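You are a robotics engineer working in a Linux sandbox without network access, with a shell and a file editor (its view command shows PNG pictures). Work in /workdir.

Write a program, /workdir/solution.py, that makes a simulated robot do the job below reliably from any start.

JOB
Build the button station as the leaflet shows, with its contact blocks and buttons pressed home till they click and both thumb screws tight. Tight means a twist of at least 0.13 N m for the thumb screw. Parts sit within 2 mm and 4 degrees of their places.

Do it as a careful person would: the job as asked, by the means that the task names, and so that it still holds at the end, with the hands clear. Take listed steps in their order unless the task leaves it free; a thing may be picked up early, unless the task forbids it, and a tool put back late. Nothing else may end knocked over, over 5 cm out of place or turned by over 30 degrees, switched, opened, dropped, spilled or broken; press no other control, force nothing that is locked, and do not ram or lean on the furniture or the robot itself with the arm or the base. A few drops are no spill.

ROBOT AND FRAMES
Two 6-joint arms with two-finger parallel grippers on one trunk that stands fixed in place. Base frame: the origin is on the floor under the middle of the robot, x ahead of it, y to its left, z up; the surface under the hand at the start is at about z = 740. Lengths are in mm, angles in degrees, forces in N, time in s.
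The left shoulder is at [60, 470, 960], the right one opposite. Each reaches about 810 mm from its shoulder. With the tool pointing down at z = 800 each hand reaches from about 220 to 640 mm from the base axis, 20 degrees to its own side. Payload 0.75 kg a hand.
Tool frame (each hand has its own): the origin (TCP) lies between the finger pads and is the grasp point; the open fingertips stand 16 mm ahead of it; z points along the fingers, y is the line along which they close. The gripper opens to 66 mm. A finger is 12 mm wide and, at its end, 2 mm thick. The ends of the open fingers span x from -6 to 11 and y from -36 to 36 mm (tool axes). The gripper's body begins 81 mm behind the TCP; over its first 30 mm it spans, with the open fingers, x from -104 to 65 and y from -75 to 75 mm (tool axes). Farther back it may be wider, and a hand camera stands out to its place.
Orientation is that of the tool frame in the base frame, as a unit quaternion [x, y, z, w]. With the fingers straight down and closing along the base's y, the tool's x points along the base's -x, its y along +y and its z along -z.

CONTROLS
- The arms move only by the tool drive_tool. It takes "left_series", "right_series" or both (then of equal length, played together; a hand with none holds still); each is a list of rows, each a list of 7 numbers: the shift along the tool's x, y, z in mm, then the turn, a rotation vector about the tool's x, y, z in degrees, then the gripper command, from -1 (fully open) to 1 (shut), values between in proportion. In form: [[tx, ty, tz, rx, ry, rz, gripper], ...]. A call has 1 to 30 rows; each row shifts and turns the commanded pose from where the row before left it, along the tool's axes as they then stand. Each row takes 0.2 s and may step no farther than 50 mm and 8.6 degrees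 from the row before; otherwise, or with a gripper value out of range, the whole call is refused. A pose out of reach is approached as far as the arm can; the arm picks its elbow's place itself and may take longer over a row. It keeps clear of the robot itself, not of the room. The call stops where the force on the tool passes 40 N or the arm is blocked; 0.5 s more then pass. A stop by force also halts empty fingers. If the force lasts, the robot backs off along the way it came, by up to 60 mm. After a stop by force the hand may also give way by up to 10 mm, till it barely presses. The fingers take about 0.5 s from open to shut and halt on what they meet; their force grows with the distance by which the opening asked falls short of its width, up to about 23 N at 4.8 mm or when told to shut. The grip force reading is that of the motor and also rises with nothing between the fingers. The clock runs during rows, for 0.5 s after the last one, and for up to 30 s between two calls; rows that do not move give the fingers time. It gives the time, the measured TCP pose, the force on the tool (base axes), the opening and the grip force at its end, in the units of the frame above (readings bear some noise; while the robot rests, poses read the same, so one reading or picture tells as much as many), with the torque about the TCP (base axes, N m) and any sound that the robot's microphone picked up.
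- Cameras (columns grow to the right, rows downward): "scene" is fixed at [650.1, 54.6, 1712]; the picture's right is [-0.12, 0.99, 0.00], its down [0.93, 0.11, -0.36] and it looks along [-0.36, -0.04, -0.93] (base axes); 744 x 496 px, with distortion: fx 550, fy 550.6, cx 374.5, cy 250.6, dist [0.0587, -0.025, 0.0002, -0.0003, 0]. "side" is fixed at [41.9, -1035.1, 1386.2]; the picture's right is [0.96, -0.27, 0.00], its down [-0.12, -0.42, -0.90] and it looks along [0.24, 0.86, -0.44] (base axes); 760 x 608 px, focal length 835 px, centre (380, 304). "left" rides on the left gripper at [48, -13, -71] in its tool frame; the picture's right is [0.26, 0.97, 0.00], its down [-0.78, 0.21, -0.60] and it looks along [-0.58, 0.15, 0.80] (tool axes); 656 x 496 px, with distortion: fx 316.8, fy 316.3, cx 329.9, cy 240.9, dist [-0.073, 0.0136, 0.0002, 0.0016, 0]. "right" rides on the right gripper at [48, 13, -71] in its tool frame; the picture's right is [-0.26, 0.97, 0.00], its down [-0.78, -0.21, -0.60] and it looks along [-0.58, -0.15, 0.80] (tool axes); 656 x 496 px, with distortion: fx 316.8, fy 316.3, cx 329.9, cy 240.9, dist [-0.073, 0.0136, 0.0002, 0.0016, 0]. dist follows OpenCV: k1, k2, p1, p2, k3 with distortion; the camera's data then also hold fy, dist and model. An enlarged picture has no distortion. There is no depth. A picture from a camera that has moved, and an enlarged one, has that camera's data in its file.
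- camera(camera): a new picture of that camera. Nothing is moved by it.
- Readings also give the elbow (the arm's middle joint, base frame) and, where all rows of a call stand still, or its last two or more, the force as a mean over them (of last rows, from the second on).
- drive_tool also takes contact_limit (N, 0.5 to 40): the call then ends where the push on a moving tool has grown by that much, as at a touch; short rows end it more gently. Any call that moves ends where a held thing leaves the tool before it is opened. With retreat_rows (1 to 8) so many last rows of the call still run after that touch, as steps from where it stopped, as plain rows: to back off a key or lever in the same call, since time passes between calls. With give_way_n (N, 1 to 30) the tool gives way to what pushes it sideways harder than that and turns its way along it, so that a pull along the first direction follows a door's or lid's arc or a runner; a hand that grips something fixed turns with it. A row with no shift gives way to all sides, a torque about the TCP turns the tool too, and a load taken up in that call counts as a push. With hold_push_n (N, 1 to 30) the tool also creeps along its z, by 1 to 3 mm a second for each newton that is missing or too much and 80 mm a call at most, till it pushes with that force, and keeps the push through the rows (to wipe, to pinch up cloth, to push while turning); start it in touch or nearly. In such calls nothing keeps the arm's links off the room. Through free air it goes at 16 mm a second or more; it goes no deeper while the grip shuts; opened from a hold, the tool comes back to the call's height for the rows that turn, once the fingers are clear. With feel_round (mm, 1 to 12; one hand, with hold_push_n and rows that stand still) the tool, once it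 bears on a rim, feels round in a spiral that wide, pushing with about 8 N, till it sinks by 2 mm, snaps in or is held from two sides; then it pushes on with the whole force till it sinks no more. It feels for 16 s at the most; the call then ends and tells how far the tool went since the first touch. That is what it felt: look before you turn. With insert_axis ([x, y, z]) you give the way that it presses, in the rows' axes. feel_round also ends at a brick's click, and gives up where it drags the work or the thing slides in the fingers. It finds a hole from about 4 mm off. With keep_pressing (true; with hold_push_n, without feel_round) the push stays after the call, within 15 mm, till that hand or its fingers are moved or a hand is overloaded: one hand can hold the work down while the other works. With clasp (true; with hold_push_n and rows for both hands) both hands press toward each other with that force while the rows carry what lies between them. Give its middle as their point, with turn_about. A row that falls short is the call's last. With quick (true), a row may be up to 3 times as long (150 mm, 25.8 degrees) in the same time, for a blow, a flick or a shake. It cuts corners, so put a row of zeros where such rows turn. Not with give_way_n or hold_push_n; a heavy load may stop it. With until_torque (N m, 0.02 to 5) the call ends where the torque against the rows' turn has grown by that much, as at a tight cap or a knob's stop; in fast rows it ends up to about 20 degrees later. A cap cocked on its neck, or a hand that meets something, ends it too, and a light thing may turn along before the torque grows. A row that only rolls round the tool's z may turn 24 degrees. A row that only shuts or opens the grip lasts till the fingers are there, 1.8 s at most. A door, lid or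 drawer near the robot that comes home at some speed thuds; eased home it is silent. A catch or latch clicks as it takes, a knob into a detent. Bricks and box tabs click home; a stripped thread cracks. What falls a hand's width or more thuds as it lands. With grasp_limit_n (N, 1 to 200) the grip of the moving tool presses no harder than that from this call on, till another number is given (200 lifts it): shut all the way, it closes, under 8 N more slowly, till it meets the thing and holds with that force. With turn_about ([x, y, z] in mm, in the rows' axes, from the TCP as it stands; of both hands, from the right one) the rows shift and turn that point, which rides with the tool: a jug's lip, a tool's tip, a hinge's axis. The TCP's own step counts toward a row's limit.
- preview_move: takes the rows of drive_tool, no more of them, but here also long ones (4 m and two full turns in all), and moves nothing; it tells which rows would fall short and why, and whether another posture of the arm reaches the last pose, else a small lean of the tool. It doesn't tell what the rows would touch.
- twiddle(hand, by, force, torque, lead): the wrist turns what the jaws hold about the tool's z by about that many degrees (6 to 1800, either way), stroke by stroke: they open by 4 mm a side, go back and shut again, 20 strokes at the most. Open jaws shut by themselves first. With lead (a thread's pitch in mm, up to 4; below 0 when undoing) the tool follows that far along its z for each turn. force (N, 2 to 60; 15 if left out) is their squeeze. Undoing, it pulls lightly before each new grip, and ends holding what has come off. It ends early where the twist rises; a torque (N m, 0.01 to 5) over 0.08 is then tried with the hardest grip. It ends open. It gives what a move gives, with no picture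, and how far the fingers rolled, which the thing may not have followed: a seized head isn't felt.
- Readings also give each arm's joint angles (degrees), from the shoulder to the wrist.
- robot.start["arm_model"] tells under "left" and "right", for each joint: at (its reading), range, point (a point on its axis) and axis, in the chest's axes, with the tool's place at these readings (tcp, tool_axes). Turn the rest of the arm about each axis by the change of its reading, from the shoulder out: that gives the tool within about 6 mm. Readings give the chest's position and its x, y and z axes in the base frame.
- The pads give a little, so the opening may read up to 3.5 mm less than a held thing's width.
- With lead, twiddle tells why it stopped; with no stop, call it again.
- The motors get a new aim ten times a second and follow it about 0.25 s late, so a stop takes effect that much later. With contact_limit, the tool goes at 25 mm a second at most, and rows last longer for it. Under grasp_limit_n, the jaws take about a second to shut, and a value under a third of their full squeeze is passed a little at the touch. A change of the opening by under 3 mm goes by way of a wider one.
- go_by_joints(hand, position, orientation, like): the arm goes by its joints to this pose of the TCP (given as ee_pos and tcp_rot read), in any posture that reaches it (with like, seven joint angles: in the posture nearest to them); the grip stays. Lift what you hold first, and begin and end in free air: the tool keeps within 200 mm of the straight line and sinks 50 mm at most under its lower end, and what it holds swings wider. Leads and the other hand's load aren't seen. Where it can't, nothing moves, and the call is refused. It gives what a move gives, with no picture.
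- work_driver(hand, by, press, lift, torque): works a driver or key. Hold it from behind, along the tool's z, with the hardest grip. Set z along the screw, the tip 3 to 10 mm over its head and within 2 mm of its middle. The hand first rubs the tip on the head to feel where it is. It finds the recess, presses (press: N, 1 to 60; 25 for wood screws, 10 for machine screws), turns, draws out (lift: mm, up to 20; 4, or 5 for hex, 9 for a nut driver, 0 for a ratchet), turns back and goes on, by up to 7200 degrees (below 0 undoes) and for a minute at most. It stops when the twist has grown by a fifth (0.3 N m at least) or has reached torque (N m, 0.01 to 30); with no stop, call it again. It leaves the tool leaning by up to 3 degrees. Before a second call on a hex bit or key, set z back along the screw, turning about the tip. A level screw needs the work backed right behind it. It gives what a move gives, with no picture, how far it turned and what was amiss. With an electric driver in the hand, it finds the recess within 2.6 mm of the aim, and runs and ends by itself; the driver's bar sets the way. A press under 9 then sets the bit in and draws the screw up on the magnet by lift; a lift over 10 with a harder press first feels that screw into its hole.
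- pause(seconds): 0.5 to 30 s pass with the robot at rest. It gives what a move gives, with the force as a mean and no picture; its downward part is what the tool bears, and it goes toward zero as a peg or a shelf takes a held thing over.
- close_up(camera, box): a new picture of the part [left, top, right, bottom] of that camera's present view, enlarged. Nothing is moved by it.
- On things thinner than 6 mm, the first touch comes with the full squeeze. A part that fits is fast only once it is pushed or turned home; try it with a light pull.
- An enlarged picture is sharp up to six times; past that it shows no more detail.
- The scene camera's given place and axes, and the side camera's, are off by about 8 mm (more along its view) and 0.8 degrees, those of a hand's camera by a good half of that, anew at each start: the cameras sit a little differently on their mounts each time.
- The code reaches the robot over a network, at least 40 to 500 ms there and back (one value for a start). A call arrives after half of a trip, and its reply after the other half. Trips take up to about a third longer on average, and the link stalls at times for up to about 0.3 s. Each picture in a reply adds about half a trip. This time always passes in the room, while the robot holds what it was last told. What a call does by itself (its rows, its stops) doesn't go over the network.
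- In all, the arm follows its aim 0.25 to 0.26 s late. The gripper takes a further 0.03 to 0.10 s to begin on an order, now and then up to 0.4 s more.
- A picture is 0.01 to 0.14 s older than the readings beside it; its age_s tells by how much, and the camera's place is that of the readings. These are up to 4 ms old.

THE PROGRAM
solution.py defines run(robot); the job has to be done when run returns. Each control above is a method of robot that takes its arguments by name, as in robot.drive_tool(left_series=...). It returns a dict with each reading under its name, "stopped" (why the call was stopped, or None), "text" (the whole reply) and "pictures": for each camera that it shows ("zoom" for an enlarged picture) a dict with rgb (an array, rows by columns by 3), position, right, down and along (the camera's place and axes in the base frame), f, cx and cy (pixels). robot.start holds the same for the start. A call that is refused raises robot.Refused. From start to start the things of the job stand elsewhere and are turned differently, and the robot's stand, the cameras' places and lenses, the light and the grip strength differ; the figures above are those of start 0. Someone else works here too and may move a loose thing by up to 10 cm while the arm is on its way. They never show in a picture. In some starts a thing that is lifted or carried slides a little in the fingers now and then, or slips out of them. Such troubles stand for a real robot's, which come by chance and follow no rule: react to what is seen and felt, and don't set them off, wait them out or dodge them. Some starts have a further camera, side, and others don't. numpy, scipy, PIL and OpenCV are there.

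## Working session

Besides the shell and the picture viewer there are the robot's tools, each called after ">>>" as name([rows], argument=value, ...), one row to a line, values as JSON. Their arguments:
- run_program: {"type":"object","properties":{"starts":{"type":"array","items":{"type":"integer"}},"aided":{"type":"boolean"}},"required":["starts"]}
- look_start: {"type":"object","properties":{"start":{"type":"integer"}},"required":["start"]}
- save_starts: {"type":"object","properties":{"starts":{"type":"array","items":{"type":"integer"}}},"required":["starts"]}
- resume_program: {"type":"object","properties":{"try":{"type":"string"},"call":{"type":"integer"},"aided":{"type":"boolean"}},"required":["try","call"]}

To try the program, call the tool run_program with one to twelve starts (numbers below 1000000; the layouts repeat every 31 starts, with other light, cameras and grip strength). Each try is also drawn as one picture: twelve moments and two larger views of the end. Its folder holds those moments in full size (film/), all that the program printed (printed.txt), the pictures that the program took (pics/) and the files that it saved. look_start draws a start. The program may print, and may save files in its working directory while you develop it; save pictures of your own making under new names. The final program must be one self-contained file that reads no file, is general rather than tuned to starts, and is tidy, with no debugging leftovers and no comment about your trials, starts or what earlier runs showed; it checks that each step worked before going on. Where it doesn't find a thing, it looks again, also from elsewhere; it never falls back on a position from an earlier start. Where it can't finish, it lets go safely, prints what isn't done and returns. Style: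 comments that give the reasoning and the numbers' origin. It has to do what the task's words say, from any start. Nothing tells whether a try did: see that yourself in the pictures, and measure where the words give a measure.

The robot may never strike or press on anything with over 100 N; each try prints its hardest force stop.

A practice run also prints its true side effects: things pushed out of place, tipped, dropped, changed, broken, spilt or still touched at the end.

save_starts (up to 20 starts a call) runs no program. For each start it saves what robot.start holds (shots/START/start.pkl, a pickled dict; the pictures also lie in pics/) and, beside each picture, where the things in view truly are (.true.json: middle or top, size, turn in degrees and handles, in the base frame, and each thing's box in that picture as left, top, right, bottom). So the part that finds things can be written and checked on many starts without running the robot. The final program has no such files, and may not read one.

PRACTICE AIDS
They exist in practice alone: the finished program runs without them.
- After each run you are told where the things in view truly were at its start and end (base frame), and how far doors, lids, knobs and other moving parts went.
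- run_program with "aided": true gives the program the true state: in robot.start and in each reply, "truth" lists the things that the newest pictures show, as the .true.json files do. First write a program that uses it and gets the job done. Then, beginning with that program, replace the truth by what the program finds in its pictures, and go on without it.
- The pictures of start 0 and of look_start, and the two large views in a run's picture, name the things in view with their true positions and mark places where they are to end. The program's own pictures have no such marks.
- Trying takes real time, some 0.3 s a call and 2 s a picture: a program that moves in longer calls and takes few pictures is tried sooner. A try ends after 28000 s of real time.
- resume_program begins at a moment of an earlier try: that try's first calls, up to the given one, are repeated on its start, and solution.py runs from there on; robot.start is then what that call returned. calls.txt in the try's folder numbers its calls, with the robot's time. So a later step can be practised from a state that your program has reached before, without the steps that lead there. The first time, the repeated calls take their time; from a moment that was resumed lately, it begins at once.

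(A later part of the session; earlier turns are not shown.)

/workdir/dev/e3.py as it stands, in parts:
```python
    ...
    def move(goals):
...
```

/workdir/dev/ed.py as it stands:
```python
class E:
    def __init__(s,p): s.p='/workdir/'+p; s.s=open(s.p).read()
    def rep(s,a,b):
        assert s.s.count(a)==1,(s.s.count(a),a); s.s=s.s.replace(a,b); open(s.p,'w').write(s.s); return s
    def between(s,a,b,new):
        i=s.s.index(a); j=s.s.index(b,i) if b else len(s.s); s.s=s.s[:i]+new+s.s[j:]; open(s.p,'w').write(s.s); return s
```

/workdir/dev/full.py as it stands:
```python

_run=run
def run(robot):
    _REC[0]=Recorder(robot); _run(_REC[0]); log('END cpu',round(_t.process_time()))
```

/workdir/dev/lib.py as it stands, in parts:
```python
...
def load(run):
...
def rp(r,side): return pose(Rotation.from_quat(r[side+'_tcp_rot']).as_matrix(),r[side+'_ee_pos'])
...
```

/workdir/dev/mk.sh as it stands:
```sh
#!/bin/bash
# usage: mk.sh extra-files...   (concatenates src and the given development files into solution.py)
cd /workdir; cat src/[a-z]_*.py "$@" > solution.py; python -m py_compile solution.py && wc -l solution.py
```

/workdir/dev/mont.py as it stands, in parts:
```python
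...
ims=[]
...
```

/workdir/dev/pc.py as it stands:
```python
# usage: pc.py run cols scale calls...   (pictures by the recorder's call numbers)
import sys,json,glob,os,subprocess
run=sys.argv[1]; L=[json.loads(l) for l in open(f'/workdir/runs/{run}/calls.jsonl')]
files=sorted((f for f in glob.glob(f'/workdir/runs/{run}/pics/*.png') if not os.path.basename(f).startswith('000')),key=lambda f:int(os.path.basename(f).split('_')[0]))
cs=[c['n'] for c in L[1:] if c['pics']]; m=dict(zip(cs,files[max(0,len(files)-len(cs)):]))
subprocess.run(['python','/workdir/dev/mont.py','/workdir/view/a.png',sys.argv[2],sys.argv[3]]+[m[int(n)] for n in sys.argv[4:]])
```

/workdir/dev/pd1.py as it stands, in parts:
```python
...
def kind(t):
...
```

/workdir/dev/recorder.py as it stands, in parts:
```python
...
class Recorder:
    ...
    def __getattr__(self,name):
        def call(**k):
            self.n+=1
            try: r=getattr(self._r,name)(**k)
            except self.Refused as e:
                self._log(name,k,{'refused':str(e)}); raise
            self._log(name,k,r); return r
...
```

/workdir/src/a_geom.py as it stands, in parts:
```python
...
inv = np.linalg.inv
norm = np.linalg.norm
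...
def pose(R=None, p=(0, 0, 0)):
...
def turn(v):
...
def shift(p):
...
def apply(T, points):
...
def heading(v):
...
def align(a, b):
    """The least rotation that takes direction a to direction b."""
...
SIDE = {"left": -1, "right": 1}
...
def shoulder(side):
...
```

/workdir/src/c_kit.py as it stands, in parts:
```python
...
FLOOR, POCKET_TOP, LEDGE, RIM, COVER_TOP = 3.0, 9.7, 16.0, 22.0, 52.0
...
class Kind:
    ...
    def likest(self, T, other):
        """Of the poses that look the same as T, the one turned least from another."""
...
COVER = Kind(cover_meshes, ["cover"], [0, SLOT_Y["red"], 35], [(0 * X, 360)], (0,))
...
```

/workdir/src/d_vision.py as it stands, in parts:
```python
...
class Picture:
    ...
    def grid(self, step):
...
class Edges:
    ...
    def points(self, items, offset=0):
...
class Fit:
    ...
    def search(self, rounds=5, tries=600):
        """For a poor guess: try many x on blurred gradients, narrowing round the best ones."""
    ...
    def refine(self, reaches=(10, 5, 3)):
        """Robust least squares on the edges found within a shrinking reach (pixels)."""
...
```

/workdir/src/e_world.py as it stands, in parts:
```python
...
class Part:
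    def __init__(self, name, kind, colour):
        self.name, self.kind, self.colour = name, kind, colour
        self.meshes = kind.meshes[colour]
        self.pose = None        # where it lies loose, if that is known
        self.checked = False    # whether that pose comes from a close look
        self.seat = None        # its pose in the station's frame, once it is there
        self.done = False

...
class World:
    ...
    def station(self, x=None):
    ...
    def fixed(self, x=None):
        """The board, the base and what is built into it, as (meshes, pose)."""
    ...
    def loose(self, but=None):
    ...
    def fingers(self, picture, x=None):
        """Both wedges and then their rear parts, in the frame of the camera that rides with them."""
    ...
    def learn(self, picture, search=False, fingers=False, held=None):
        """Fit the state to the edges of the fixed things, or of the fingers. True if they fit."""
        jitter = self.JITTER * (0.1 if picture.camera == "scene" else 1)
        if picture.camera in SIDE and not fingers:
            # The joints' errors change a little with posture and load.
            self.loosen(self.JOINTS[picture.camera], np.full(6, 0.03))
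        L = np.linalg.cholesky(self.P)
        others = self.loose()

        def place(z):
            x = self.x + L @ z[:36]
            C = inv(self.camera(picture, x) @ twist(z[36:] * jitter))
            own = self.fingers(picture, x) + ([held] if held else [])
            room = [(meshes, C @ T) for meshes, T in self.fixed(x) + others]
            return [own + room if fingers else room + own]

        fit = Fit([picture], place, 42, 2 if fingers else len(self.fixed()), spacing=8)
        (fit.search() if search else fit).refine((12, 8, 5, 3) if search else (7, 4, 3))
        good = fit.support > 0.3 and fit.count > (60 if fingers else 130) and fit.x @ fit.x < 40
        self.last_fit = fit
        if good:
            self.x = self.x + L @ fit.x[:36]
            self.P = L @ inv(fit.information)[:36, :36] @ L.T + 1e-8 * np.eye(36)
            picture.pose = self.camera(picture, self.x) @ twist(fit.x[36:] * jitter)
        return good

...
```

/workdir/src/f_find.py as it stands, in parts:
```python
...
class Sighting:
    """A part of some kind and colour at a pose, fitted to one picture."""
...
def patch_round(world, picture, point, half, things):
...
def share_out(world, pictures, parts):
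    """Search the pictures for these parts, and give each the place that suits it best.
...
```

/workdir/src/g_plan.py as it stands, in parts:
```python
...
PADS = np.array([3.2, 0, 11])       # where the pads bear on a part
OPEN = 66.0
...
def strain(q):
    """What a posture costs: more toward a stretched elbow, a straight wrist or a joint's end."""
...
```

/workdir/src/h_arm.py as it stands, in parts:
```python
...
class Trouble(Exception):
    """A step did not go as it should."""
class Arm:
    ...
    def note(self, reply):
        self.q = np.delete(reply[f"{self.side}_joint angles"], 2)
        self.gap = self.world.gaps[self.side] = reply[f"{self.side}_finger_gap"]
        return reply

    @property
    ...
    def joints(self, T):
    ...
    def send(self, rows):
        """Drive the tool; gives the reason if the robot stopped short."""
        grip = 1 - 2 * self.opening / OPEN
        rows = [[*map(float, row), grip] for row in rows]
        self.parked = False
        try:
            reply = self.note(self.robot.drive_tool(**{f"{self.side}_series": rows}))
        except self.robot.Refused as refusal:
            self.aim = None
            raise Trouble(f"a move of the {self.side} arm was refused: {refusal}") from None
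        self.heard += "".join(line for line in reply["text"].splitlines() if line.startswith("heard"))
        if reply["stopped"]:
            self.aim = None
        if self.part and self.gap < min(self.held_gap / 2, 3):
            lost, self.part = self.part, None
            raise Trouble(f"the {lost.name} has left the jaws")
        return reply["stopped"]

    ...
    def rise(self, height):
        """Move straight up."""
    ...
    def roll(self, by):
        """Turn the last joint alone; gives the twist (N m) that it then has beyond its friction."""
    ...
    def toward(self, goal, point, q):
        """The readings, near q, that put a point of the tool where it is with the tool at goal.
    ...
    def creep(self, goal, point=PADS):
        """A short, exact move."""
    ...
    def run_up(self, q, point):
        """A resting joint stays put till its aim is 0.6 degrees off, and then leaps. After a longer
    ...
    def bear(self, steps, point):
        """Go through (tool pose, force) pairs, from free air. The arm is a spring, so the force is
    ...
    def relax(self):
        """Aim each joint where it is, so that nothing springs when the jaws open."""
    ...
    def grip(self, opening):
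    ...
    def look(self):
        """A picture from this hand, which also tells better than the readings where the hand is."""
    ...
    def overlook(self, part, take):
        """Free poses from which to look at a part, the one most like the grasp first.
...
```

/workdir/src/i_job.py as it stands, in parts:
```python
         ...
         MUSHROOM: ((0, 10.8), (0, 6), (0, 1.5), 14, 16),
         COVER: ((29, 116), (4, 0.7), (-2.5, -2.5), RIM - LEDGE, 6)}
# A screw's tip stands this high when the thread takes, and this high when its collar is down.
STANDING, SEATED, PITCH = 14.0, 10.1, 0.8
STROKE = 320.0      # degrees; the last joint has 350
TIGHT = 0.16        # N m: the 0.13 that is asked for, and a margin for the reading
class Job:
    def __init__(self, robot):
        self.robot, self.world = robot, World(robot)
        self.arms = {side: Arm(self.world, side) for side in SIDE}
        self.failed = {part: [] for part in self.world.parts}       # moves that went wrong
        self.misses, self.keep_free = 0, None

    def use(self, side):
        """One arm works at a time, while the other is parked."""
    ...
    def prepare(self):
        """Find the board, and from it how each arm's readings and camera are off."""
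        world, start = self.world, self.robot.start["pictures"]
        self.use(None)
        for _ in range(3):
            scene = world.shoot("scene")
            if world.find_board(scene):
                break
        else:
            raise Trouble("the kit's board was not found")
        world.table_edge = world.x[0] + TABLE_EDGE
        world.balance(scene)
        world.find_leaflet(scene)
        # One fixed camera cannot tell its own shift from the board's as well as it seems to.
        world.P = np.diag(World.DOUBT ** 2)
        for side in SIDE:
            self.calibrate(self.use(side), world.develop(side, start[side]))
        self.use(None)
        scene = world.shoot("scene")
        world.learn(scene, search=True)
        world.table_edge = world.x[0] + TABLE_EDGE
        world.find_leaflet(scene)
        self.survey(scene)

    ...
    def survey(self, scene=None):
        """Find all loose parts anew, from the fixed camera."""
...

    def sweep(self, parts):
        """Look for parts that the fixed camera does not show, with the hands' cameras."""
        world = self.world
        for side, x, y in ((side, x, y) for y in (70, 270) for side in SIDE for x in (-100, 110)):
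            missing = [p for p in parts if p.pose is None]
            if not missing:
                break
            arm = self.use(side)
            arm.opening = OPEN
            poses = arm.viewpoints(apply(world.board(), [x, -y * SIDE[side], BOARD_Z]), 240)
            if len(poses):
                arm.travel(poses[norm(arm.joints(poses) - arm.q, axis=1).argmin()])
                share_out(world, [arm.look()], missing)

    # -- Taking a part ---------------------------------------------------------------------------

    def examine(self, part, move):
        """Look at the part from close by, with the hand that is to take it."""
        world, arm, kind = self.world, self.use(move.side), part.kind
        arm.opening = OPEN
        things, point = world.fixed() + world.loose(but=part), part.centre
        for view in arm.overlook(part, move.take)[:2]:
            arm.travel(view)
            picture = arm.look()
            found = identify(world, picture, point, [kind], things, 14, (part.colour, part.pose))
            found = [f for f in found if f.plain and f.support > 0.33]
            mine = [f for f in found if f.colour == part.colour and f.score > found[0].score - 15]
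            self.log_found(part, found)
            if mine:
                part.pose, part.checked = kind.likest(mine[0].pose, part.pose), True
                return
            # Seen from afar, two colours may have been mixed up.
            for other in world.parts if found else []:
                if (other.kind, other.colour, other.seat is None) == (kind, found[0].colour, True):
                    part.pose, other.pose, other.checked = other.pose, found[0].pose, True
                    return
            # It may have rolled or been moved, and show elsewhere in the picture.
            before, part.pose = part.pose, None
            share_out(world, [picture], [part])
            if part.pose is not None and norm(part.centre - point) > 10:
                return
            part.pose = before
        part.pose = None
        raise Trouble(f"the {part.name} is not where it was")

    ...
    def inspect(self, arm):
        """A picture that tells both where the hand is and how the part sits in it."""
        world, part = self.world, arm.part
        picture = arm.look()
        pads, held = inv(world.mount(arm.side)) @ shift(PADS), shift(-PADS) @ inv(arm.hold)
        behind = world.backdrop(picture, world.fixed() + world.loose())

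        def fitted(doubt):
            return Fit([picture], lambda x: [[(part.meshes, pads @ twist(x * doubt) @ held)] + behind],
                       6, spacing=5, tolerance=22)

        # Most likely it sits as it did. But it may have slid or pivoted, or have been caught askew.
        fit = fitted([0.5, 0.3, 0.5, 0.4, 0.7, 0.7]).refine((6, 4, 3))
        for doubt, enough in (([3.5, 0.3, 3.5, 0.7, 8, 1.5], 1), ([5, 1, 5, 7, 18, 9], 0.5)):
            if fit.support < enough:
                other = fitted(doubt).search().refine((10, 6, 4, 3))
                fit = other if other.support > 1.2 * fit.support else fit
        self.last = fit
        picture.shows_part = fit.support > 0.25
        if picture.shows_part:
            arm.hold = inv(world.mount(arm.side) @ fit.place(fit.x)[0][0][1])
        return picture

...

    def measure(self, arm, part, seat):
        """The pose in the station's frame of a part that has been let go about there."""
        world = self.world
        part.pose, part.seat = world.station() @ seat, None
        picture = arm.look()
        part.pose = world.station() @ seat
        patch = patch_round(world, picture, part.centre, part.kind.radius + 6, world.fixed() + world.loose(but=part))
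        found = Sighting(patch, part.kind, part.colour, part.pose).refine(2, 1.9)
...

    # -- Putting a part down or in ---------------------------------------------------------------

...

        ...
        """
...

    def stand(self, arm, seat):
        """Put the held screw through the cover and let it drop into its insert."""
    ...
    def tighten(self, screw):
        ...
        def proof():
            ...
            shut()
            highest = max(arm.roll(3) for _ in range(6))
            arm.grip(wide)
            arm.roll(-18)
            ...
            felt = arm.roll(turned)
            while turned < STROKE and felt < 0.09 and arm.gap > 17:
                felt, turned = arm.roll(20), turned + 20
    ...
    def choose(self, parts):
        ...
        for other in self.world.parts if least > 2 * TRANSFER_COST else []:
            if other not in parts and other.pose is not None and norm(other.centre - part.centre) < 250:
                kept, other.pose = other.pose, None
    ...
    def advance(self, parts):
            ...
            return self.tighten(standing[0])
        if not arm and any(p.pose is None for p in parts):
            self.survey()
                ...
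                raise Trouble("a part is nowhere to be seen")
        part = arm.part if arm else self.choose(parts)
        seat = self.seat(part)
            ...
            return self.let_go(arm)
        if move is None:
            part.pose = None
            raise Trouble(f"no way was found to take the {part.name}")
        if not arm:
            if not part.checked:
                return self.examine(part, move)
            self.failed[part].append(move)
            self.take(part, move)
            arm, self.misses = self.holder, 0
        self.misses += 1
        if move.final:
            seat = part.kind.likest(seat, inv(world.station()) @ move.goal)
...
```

View /workdir/view/a.png

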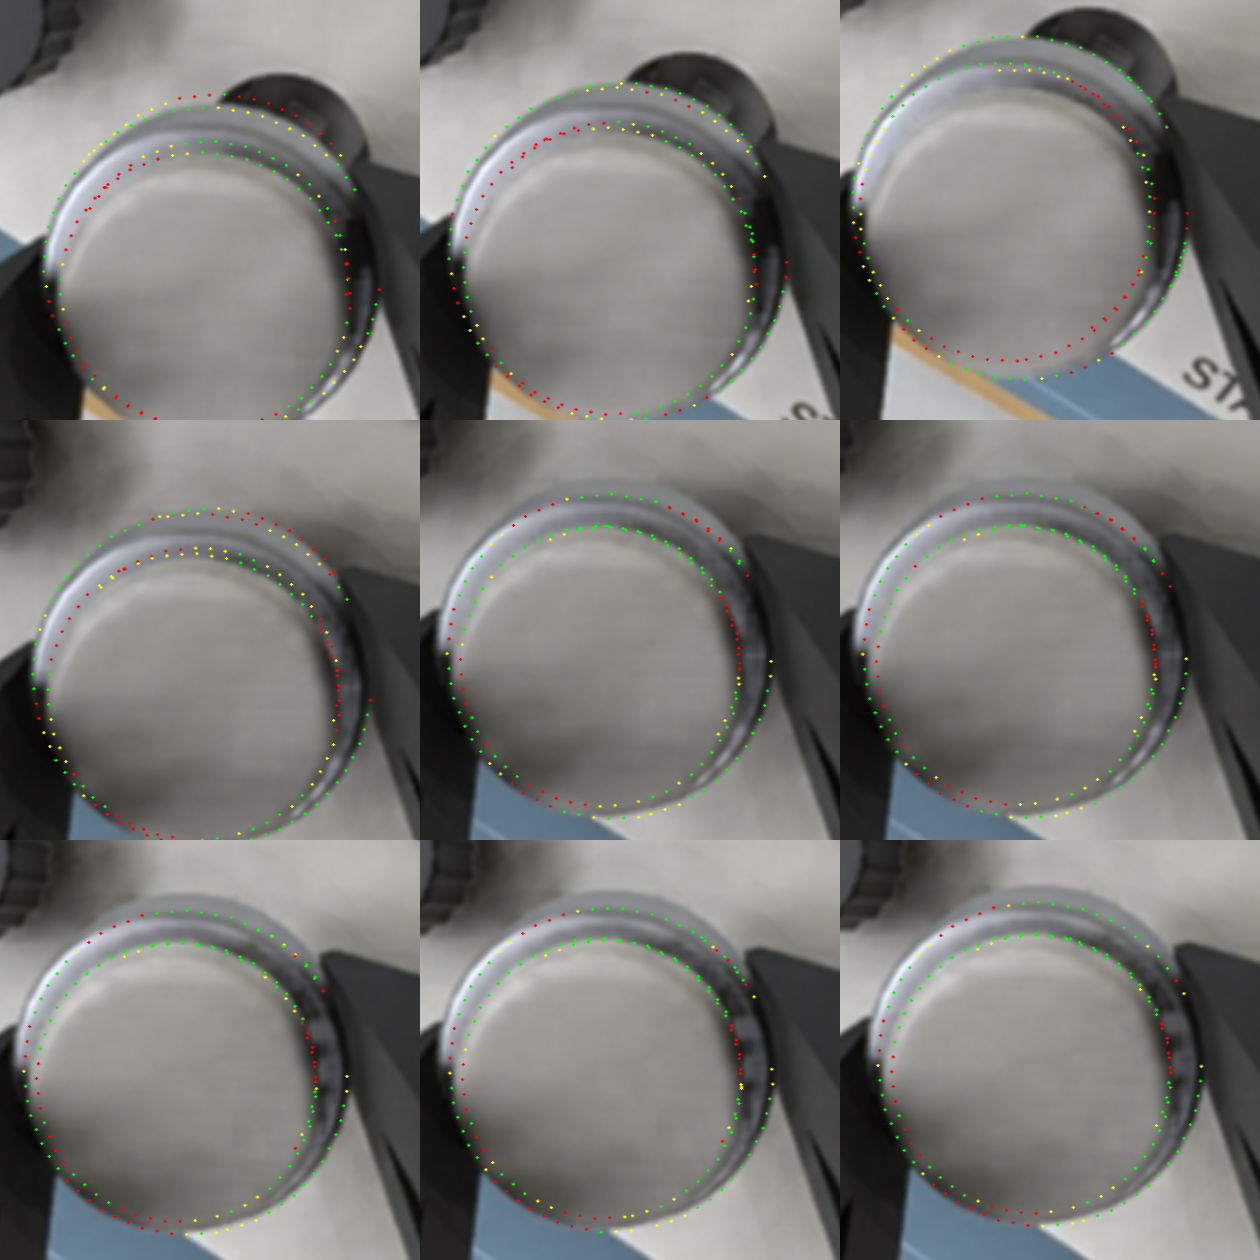

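```bash
cd /workdir; export OMP_NUM_THREADS=1; grep -n 'green button' runs/025_start74/log.txt | sed -n '14,40p' | cut -c1-150; cat > /tmp/t2.py <<'E'
exec(open('/workdir/dev/off.py').read())
run=sys.argv[1]; ims=[]; L=load(run)
for a in sys.argv[2:]:
    n,u,v=map(int,a.split(',')); im=cv2.imread(L[n]['file']+'.png'); ims.append(cv2.resize(im[v-70:v+70,u-70:u+70],None,fx=3.5,fy=3.5,interpolation=cv2.INTER_CUBIC))
grid(ims,3)
E
python - <<'E'
import json
L=[json.loads(l) for l in open('/workdir/runs/025_start74/calls.jsonl')]
print([c['n'] for c in L[965:1060] if c['pics']])
E
python dev/pc.py 025_start74 3 0.75 968 974 981 987 957 959
```

```text
404:[733] found green button [('green', 116, 0.67, 180), ('green', 114, 0.66, 180), ('white', 94, 0.56, 180)] [-0.7 -0.5 -0.3]
406:[743] SURVEY [('blue button', ([585, -242, 767], 0)), ('green button', ([252, -102, 751], 180)), ('white button', None)]
419:[774] SURVEY [('blue button', ([585, -242, 767], 0)), ('green button', ([252, -102, 751], 180)), ('white button', None)]
430:[800] SURVEY [('blue button', ([585, -242, 767], 0)), ('green button', ([251, -102, 751], 180)), ('white button', None)]
441:[826] SURVEY [('blue button', ([585, -242, 767], 0)), ('green button', ([251, -102, 751], 180)), ('white button', None)]
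452:[852] SURVEY [('blue button', ([585, -242, 767], 0)), ('green button', ([251, -102, 751], 180)), ('white button', None)]
465:[883] SURVEY [('blue button', ([585, -242, 767], 0)), ('green button', ([251, -102, 751], 180)), ('white button', None)]
476:[909] SURVEY [('blue button', ([585, -242, 767], 0)), ('green button', ([251, -102, 751], 180)), ('white button', None)]
489:[940] SURVEY [('blue button', ([585, -242, 767], 0)), ('green button', ([251, -102, 751], 180)), ('white button', None)]
507:[966] MOVE green button   right stage 26.2 w 28.8 tilt 45 45 at [ 254. -108.  762.] ([348.0, -153.0], 90) cpu 525
509:[968] found green button [('green', 127, 0.69, 180), ('green', 125, 0.7, 180), ('white', 107, 0.61, 180)] [-0.4  0.  -0.2]
510:[968] MOVE green button checked  right stage 26.2 w 28.8 tilt 45 45 at [ 254. -108.  762.] ([350.0, -153.0], 90) cpu 529
513:[979] MOVE green button   right stage 15.9 w 28.8 tilt 45 45 at [ 374. -161.  775.] ([480.0, -42.0], 0) cpu 532
515:[981] found green button [('green', 103, 0.46, 94)] [-0.2  5.3 -0.8]
516:[981] MOVE green button checked  right stage 16.4 w 28.8 tilt 49 45 at [ 374. -156.  773.] ([480.0, -42.0], 0) cpu 535
526:[1012] SURVEY [('green button', ([478, -44, 767], 0)), ('white button', None)]
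535:[1031] MOVE green button   right final 1.7 w 28.8 tilt 10 10 at [476. -49. 779.]  cpu 559
537:[1033] found green button [('green', 228, 0.63, 0), ('green', 226, 0.61, 0)] [ 0.5 -0.5 -0.2]
539:[1043] SURVEY [('green button', ([478, -44, 767], 0)), ('white button', None)]
548:[1062] MOVE green button   right final 1.7 w 28.8 tilt 10 10 at [476. -49. 779.]  cpu 576
550:[1064] found green button [('green', 229, 0.62, 0), ('green', 228, 0.62, 0)] [ 0.5 -0.5 -0.2]
552:[1074] SURVEY [('green button', ([478, -44, 767], 0)), ('white button', None)]
561:[1093] MOVE green button   right final 1.7 w 28.8 tilt 10 10 at [473. -46. 779.]  cpu 594
563:[1095] found green button [('green', 233, 0.64, 0), ('green', 230, 0.62, 0)] [ 0.1 -0.7 -0.2]
565:[1106] SURVEY [('green button', ([478, -44, 767], 0)), ('white button', None)]
574:[1125] MOVE green button   right final 1.7 w 28.8 tilt 10 10 at [476. -49. 779.]  cpu 612
576:[1127] found green button [('green', 211, 0.56, 0), ('green', 206, 0.55, 0)] [ 0.4 -0.4 -0.2]
[968, 975, 981, 989, 996, 998, 1004, 1005, 1006, 1007, 1008, 1009, 1010, 1011, 1012, 1014, 1016, 1019, 1021, 1024, 1026, 1029, 1031, 1033, 1035, 1036, 1037, 1038, 1039, 1040, 1041, 1042, 1043, 1045, 1047, 1050, 1052, 1055, 1057]Traceback (most recent call last):
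  File "/workdir/dev/pc.py", line 6, in <module>
    subprocess.run(['python','/workdir/dev/mont.py','/workdir/view/a.png',sys.argv[2],sys.argv[3]]+[m[int(n)] for n in sys.argv[4:]])
                                                                                                    ~^^^^^^^^
KeyError: 974
```

```bash
cd /workdir; export OMP_NUM_THREADS=1; python /tmp/t2.py 025_start74 975,330,210 989,330,210 981,330,160 968,330,160 1033,330,150 493,330,150
```

```text
(no output)
```

View /workdir/view/a.png

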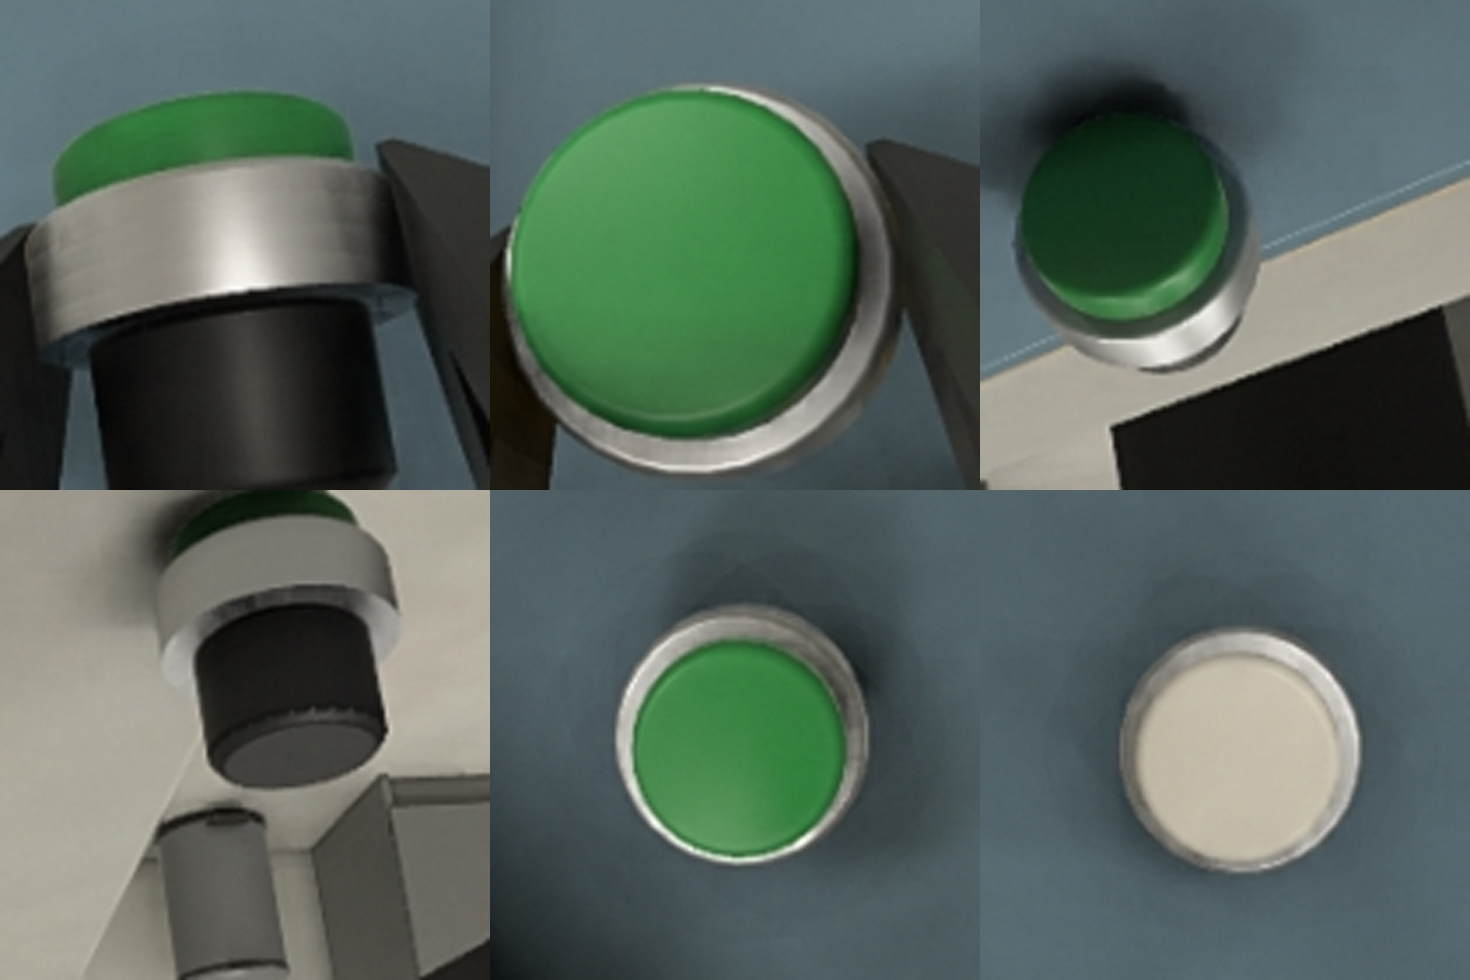

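```bash
cd /workdir; export OMP_NUM_THREADS=1; cat > /tmp/t3.py <<'E'
exec(open('/workdir/dev/lib.py').read())
for run in sys.argv[1:]:
    L=load(run); out=[]
    for c in L[1:]:
        if c['call']!='drive_tool': continue
        s=list(c['args'])[0].split('_')[0]; rows=np.array(c['args'][s+'_series']); r=c['r']
        if np.abs(rows[:,:5]).max()==0 and rows[0,5]>0 and rows[0,6]==1:
            t=rp(r,s)[:3,2]@r[s+'_torque']
            out.append(('\n%d:'%c['n'] if not out or c['n']>last+1 else '')+'%d'%round(-t*100)); last=c['n']
    print(run,' '.join(out))
E
python /tmp/t3.py 025_start65 025_start74 025_start63 | awk 'NF>3'
```

```text
236:3 2 6 0 5 4 4 
248:3 -2 5 6 5 6 1 4 3 6 5 2 0 3 9 -3 
269:6 3 3 7 5 8 3 1 3 7 7 10 
284:10 14 15 14 10 15 
299:8 15 18 29 33 26 
308:16 9 9 9 25 22 
394:1 0 2 4 1 3 2 
406:1 -3 4 3 2 4 3 4 4 4 4 3 2 5 4 5 
427:3 3 2 2 2 3 1 5 -2 4 2 6 24 
443:23 23 27 32 31 35 
452:12 7 8 16 22 29
264:3 3 5 2 8 1 -3 -3 0 2 -1 7 6 
282:5 0 -2 -2 1 5 6 5 -2 7 4 10 21 
298:6 13 15 15 26 25 
307:21 18 19 15 17 25 
406:6 4 5 6 0 1 
417:2 3 7 6 2 6 2 -2 3 0 -3 3 8 4 4 3 
438:-3 7 -6 5 5 0 6 -1 6 7 2 14 
453:7 5 14 11 14 23 
462:23 26 27 27 32 30
348:-1 -3 3 3 4 1 6 0 2 -2 -2 
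362:5 0 3 1 2 9 
371:3 2 4 3 4 7 
449:-1 0 -4 1 2 2 0 
465:2 3 0 -3 -1 1 1 -2 1 1 3 5 0 -2 1 -1 
488:3 2 4 3 1 2 3 5 1 0 3 9 14 
504:19 15 22 24 21 15 
513:25 25 32 34 33 36
```

```bash
cd /workdir; cat > /tmp/e1.py <<'EOF'
exec(open('/workdir/dev/ed.py').read())
a=E('src/h_arm.py')
a.rep('''        self.gap = self.world.gaps[self.side] = reply[f"{self.side}_finger_gap"]
''','''        self.gap = self.world.gaps[self.side] = reply[f"{self.side}_finger_gap"]
        self.torque = np.array(reply[f"{self.side}_torque"])
''')
a.rep('''        if reply["stopped"]:
            self.aim = None
        if self.part and''','''        if reply["stopped"] or "out of reach" in reply["text"]:
            self.aim = None
        if self.part and''')
w=E('src/e_world.py')
w.rep('''fit.count > (60 if fingers else 130) and''','''fit.count > (130 if search and not fingers else 50) and''')
w.rep('''        self.seat = None        # its pose''','''        self.sought = False     # whether it has been looked for everywhere, in vain
        self.seat = None        # its pose''')
j=E('src/i_job.py')
j.rep('''COVER: ((29, 116), (4, 0.7), (-2.5, -2.5), RIM - LEDGE, 6)}''','''COVER: ((29, 116), (5, 2.4), (-3.5, -3.5), RIM - LEDGE, 6)}''')
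j.rep('''self.misses, self.keep_free = 0, None''','''self.misses, self.keep_free, self.stuck = 0, None, []''')
j.rep('''fit = other if other.support > 1.2 * fit.support else fit''','''fit = other if other.support > fit.support + 0.15 else fit''')
j.between('''    def measure(self''','''    # -- Putting a part down''','''    def measure(self, arm, part, seat, heights=(0,)):
        """The pose in the station's frame of a part that has been let go about there, or higher."""
        world = self.world
        part.pose, part.seat = world.station() @ seat, None
        picture = arm.look()
        part.pose = world.station() @ seat
        patch = patch_round(world, picture, part.centre, part.kind.radius + 6 + max(heights),
                            world.fixed() + world.loose(but=part))
        found = max((Sighting(patch, part.kind, part.colour, shift(height * Z) @ part.pose).refine(2, 1.9)
                     for height in heights), key=lambda f: f.score)
        self.last = found.fit
        self.log_measure(part, seat, found)
        if found.support < 0.3:
            part.pose = None
            raise Trouble(f"the {part.name} is not where it was put")
        part.pose = found.pose
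        return inv(world.station()) @ found.pose, picture

''')
j.between('''        for _ in range(3):
            if clicked:''','''    def stand(self''','''        for tries in range(4):
            if clicked:
                break
            seen = self.measure(arm, part, seat, np.arange(0, depth + 1, 3))[0]
            seen = part.kind.likest(seen, seat)
            off = apply(inv(seat) @ seen, part.kind.points) - part.kind.points
            if part.kind is COVER:
                clicked = off[:, 2].max() < 3
            if part.kind is COVER or off[:, 2].max() > depth - 1 or np.abs(off[:, :2]).max() > 4:
                break
            # A click may go unheard; a part that stays down after two presses is home too.
            clicked = tries > 1 and off[:, 2].mean() < 1.2 or self.press_home(arm, part, seat)
        if not clicked:
            raise Trouble(f"the {part.name} has not gone home")
        part.pose, part.seat, part.done = None, seat, True

    def press_home(self, arm, part, seat):
        """Press on the part's top with shut fingers. True if it clicks."""
        tip = np.array([PADS[0], 0, 16])
        top = apply(self.world.station() @ seat, part.kind.points[:, 2].max() * Z)
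        tool = pose(align(arm.tool[:3, 2], -Z) @ arm.tool[:3, :3], top) @ shift(-tip)
        tool = tool if strain(arm.joints(tool)) < 3 else pose(arm.tool[:3, :3], top) @ shift(-tip)
        arm.grip(0)
        arm.creep(shift(20 * Z) @ tool, tip)
        arm.run_up(arm.toward(shift(12 * Z) @ tool, tip, arm.q), tip)
        arm.bear([(shift(4 * Z) @ tool, -3 * Z), (tool, -22 * Z)], tip)
        clicked = "snap" in arm.heard
        arm.relax()
        arm.rise(35)
        arm.grip(OPEN)
        return clicked

''')
j.rep('''            highest = max(arm.roll(3) for _ in range(6))
''','''            highest = max(min(arm.roll(3), -arm.torque @ arm.tool[:3, 2] - 0.03) for _ in range(6))
''')
j.rep('''            while turned < STROKE and felt < 0.09 and arm.gap > 17:''','''            while turned <= STROKE - 20 and felt < 0.09 and arm.gap > 17:''')
j.rep('''STROKE = 320.0      # degrees; the last joint has 350''','''STROKE = 330.0      # degrees; the last joint has 350''')
j.rep('''            if other not in parts and other.pose is not None and norm(other.centre - part.centre) < 250:''',
'''            if other not in parts + self.stuck and other.pose is not None and norm(other.centre - part.centre) < 250:''')
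j.between('''        if not arm and any(p.pose is None for p in parts):''','''        part = arm.part if arm''','''        if not arm:
            lost = [p for p in world.parts if p.seat is None and p.pose is None]
            if any(not p.sought for p in lost) or all(p in lost for p in parts):
                self.search()
            parts = [p for p in parts if p.pose is not None]
            if not parts:
                raise Trouble("a part is nowhere to be seen")
''')
j.rep('''        if move is None:
            part.pose = None
            raise''','''        if move is None and part not in parts:
            return self.stuck.append(part)
        if move is None and not part.checked:
            return self.examine(part, self.use(min(SIDE, key=lambda side: norm(shoulder(side) - part.centre))))
        if move is None:
            part.pose = None
            raise''')
j.rep('''return self.examine(part, move)''','''return self.examine(part, self.use(move.side), move.take)''')
j.rep('''    def examine(self, part, move):''','''    def examine(self, part, arm, take=None):''')
j.rep('''        world, arm, kind = self.world, self.use(move.side), part.kind
        arm.opening = OPEN
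''','''        world, kind = self.world, part.kind
        arm.opening = OPEN
        if take is None:
            take = turn(heading(part.centre - shoulder(arm.side)) * Z) @ turn(160 * Y)
''')
j.rep('''arm.overlook(part, move.take)[:2]''','''arm.overlook(part, take)[:2]''')
j.between('''    def sweep(self, parts):''','''        for side, x, y in''','''    def search(self):
        """Parts that the fixed camera does not show are looked for with the hands' cameras."""
        world = self.world
        self.survey()
        parts = [p for p in world.parts if p.seat is None]
''')
j.rep('''                share_out(world, [arm.look()], missing)
''','''                share_out(world, [arm.look()], missing)
        for part in parts:
            part.sought = part.pose is None
''')
j.rep('''part.pose, part.checked = kind.likest(mine[0].pose, part.pose), True
''','''part.pose, part.checked, part.sought = kind.likest(mine[0].pose, part.pose), True, False
''')
r=E('dev/recorder.py')
r.rep('''            self.n+=1
''','''            self.n+=1
            if self.n>1000: raise SystemError('development cap')
''')
EOF
python /tmp/e1.py; python - <<'E'
import json
for r in ['025_start63','025_start65','025_start74']:
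    L=[json.loads(l) for l in open(f'/workdir/runs/{r}/calls.jsonl')]
    print(r,[max(c['r'].get(s+'_grip_force',0) for c in L) for s in ('left','right')])
E
cat runs/024*/pics/*true.json 2>/dev/null | head -c 600; ls shots/3/pics; head -c 700 shots/3/pics/000_scene.true.json
```

```text
025_start63 [33.9, 33.8]
025_start65 [33.7, 33.5]
025_start74 [33.8, 33.8]
000_left.json
000_left.png
000_left.true.json
000_right.json
000_right.png
000_right.true.json
000_scene.json
000_scene.png
000_scene.true.json
000_side.json
000_side.png
000_side.true.json
{"time_s": 0.0, "things": [{"name": "station cover", "centre": [530.0, -30.0, 767.0], "size": [232.0, 58.0, 36.0], "yaw": -90.0, "tilt": 0, "foot_top_z": [749.0, 785.0], "box": [242, 155, 356, 248]}, {"name": "white contact block", "centre": [303.0, 302.0, 755.0], "size": [18.0, 34.0, 31.0], "yaw": -59.0, "tilt": 0, "foot_top_z": [740.0, 771.0], "box": [236, 422, 245, 436]}, {"name": "green contact block", "centre": [293.0, -107.0, 755.0], "size": [18.0, 34.0, 31.0], "yaw": -81.0, "tilt": 0, "foot_top_z": [740.0, 771.0], "box": [409, 263, 430, 283]}, {"name": "blue contact block", "centre": [610.0, 67.0, 760.0], "size": [18.0, 34.0, 31.0], "yaw": -100.0, "tilt": 21, "foot_top_z": [740.0, 781
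```

```bash
cd /workdir; dev/mk.sh dev/recorder.py dev/devkit.py dev/full.py
```

```text
2218 solution.py
```

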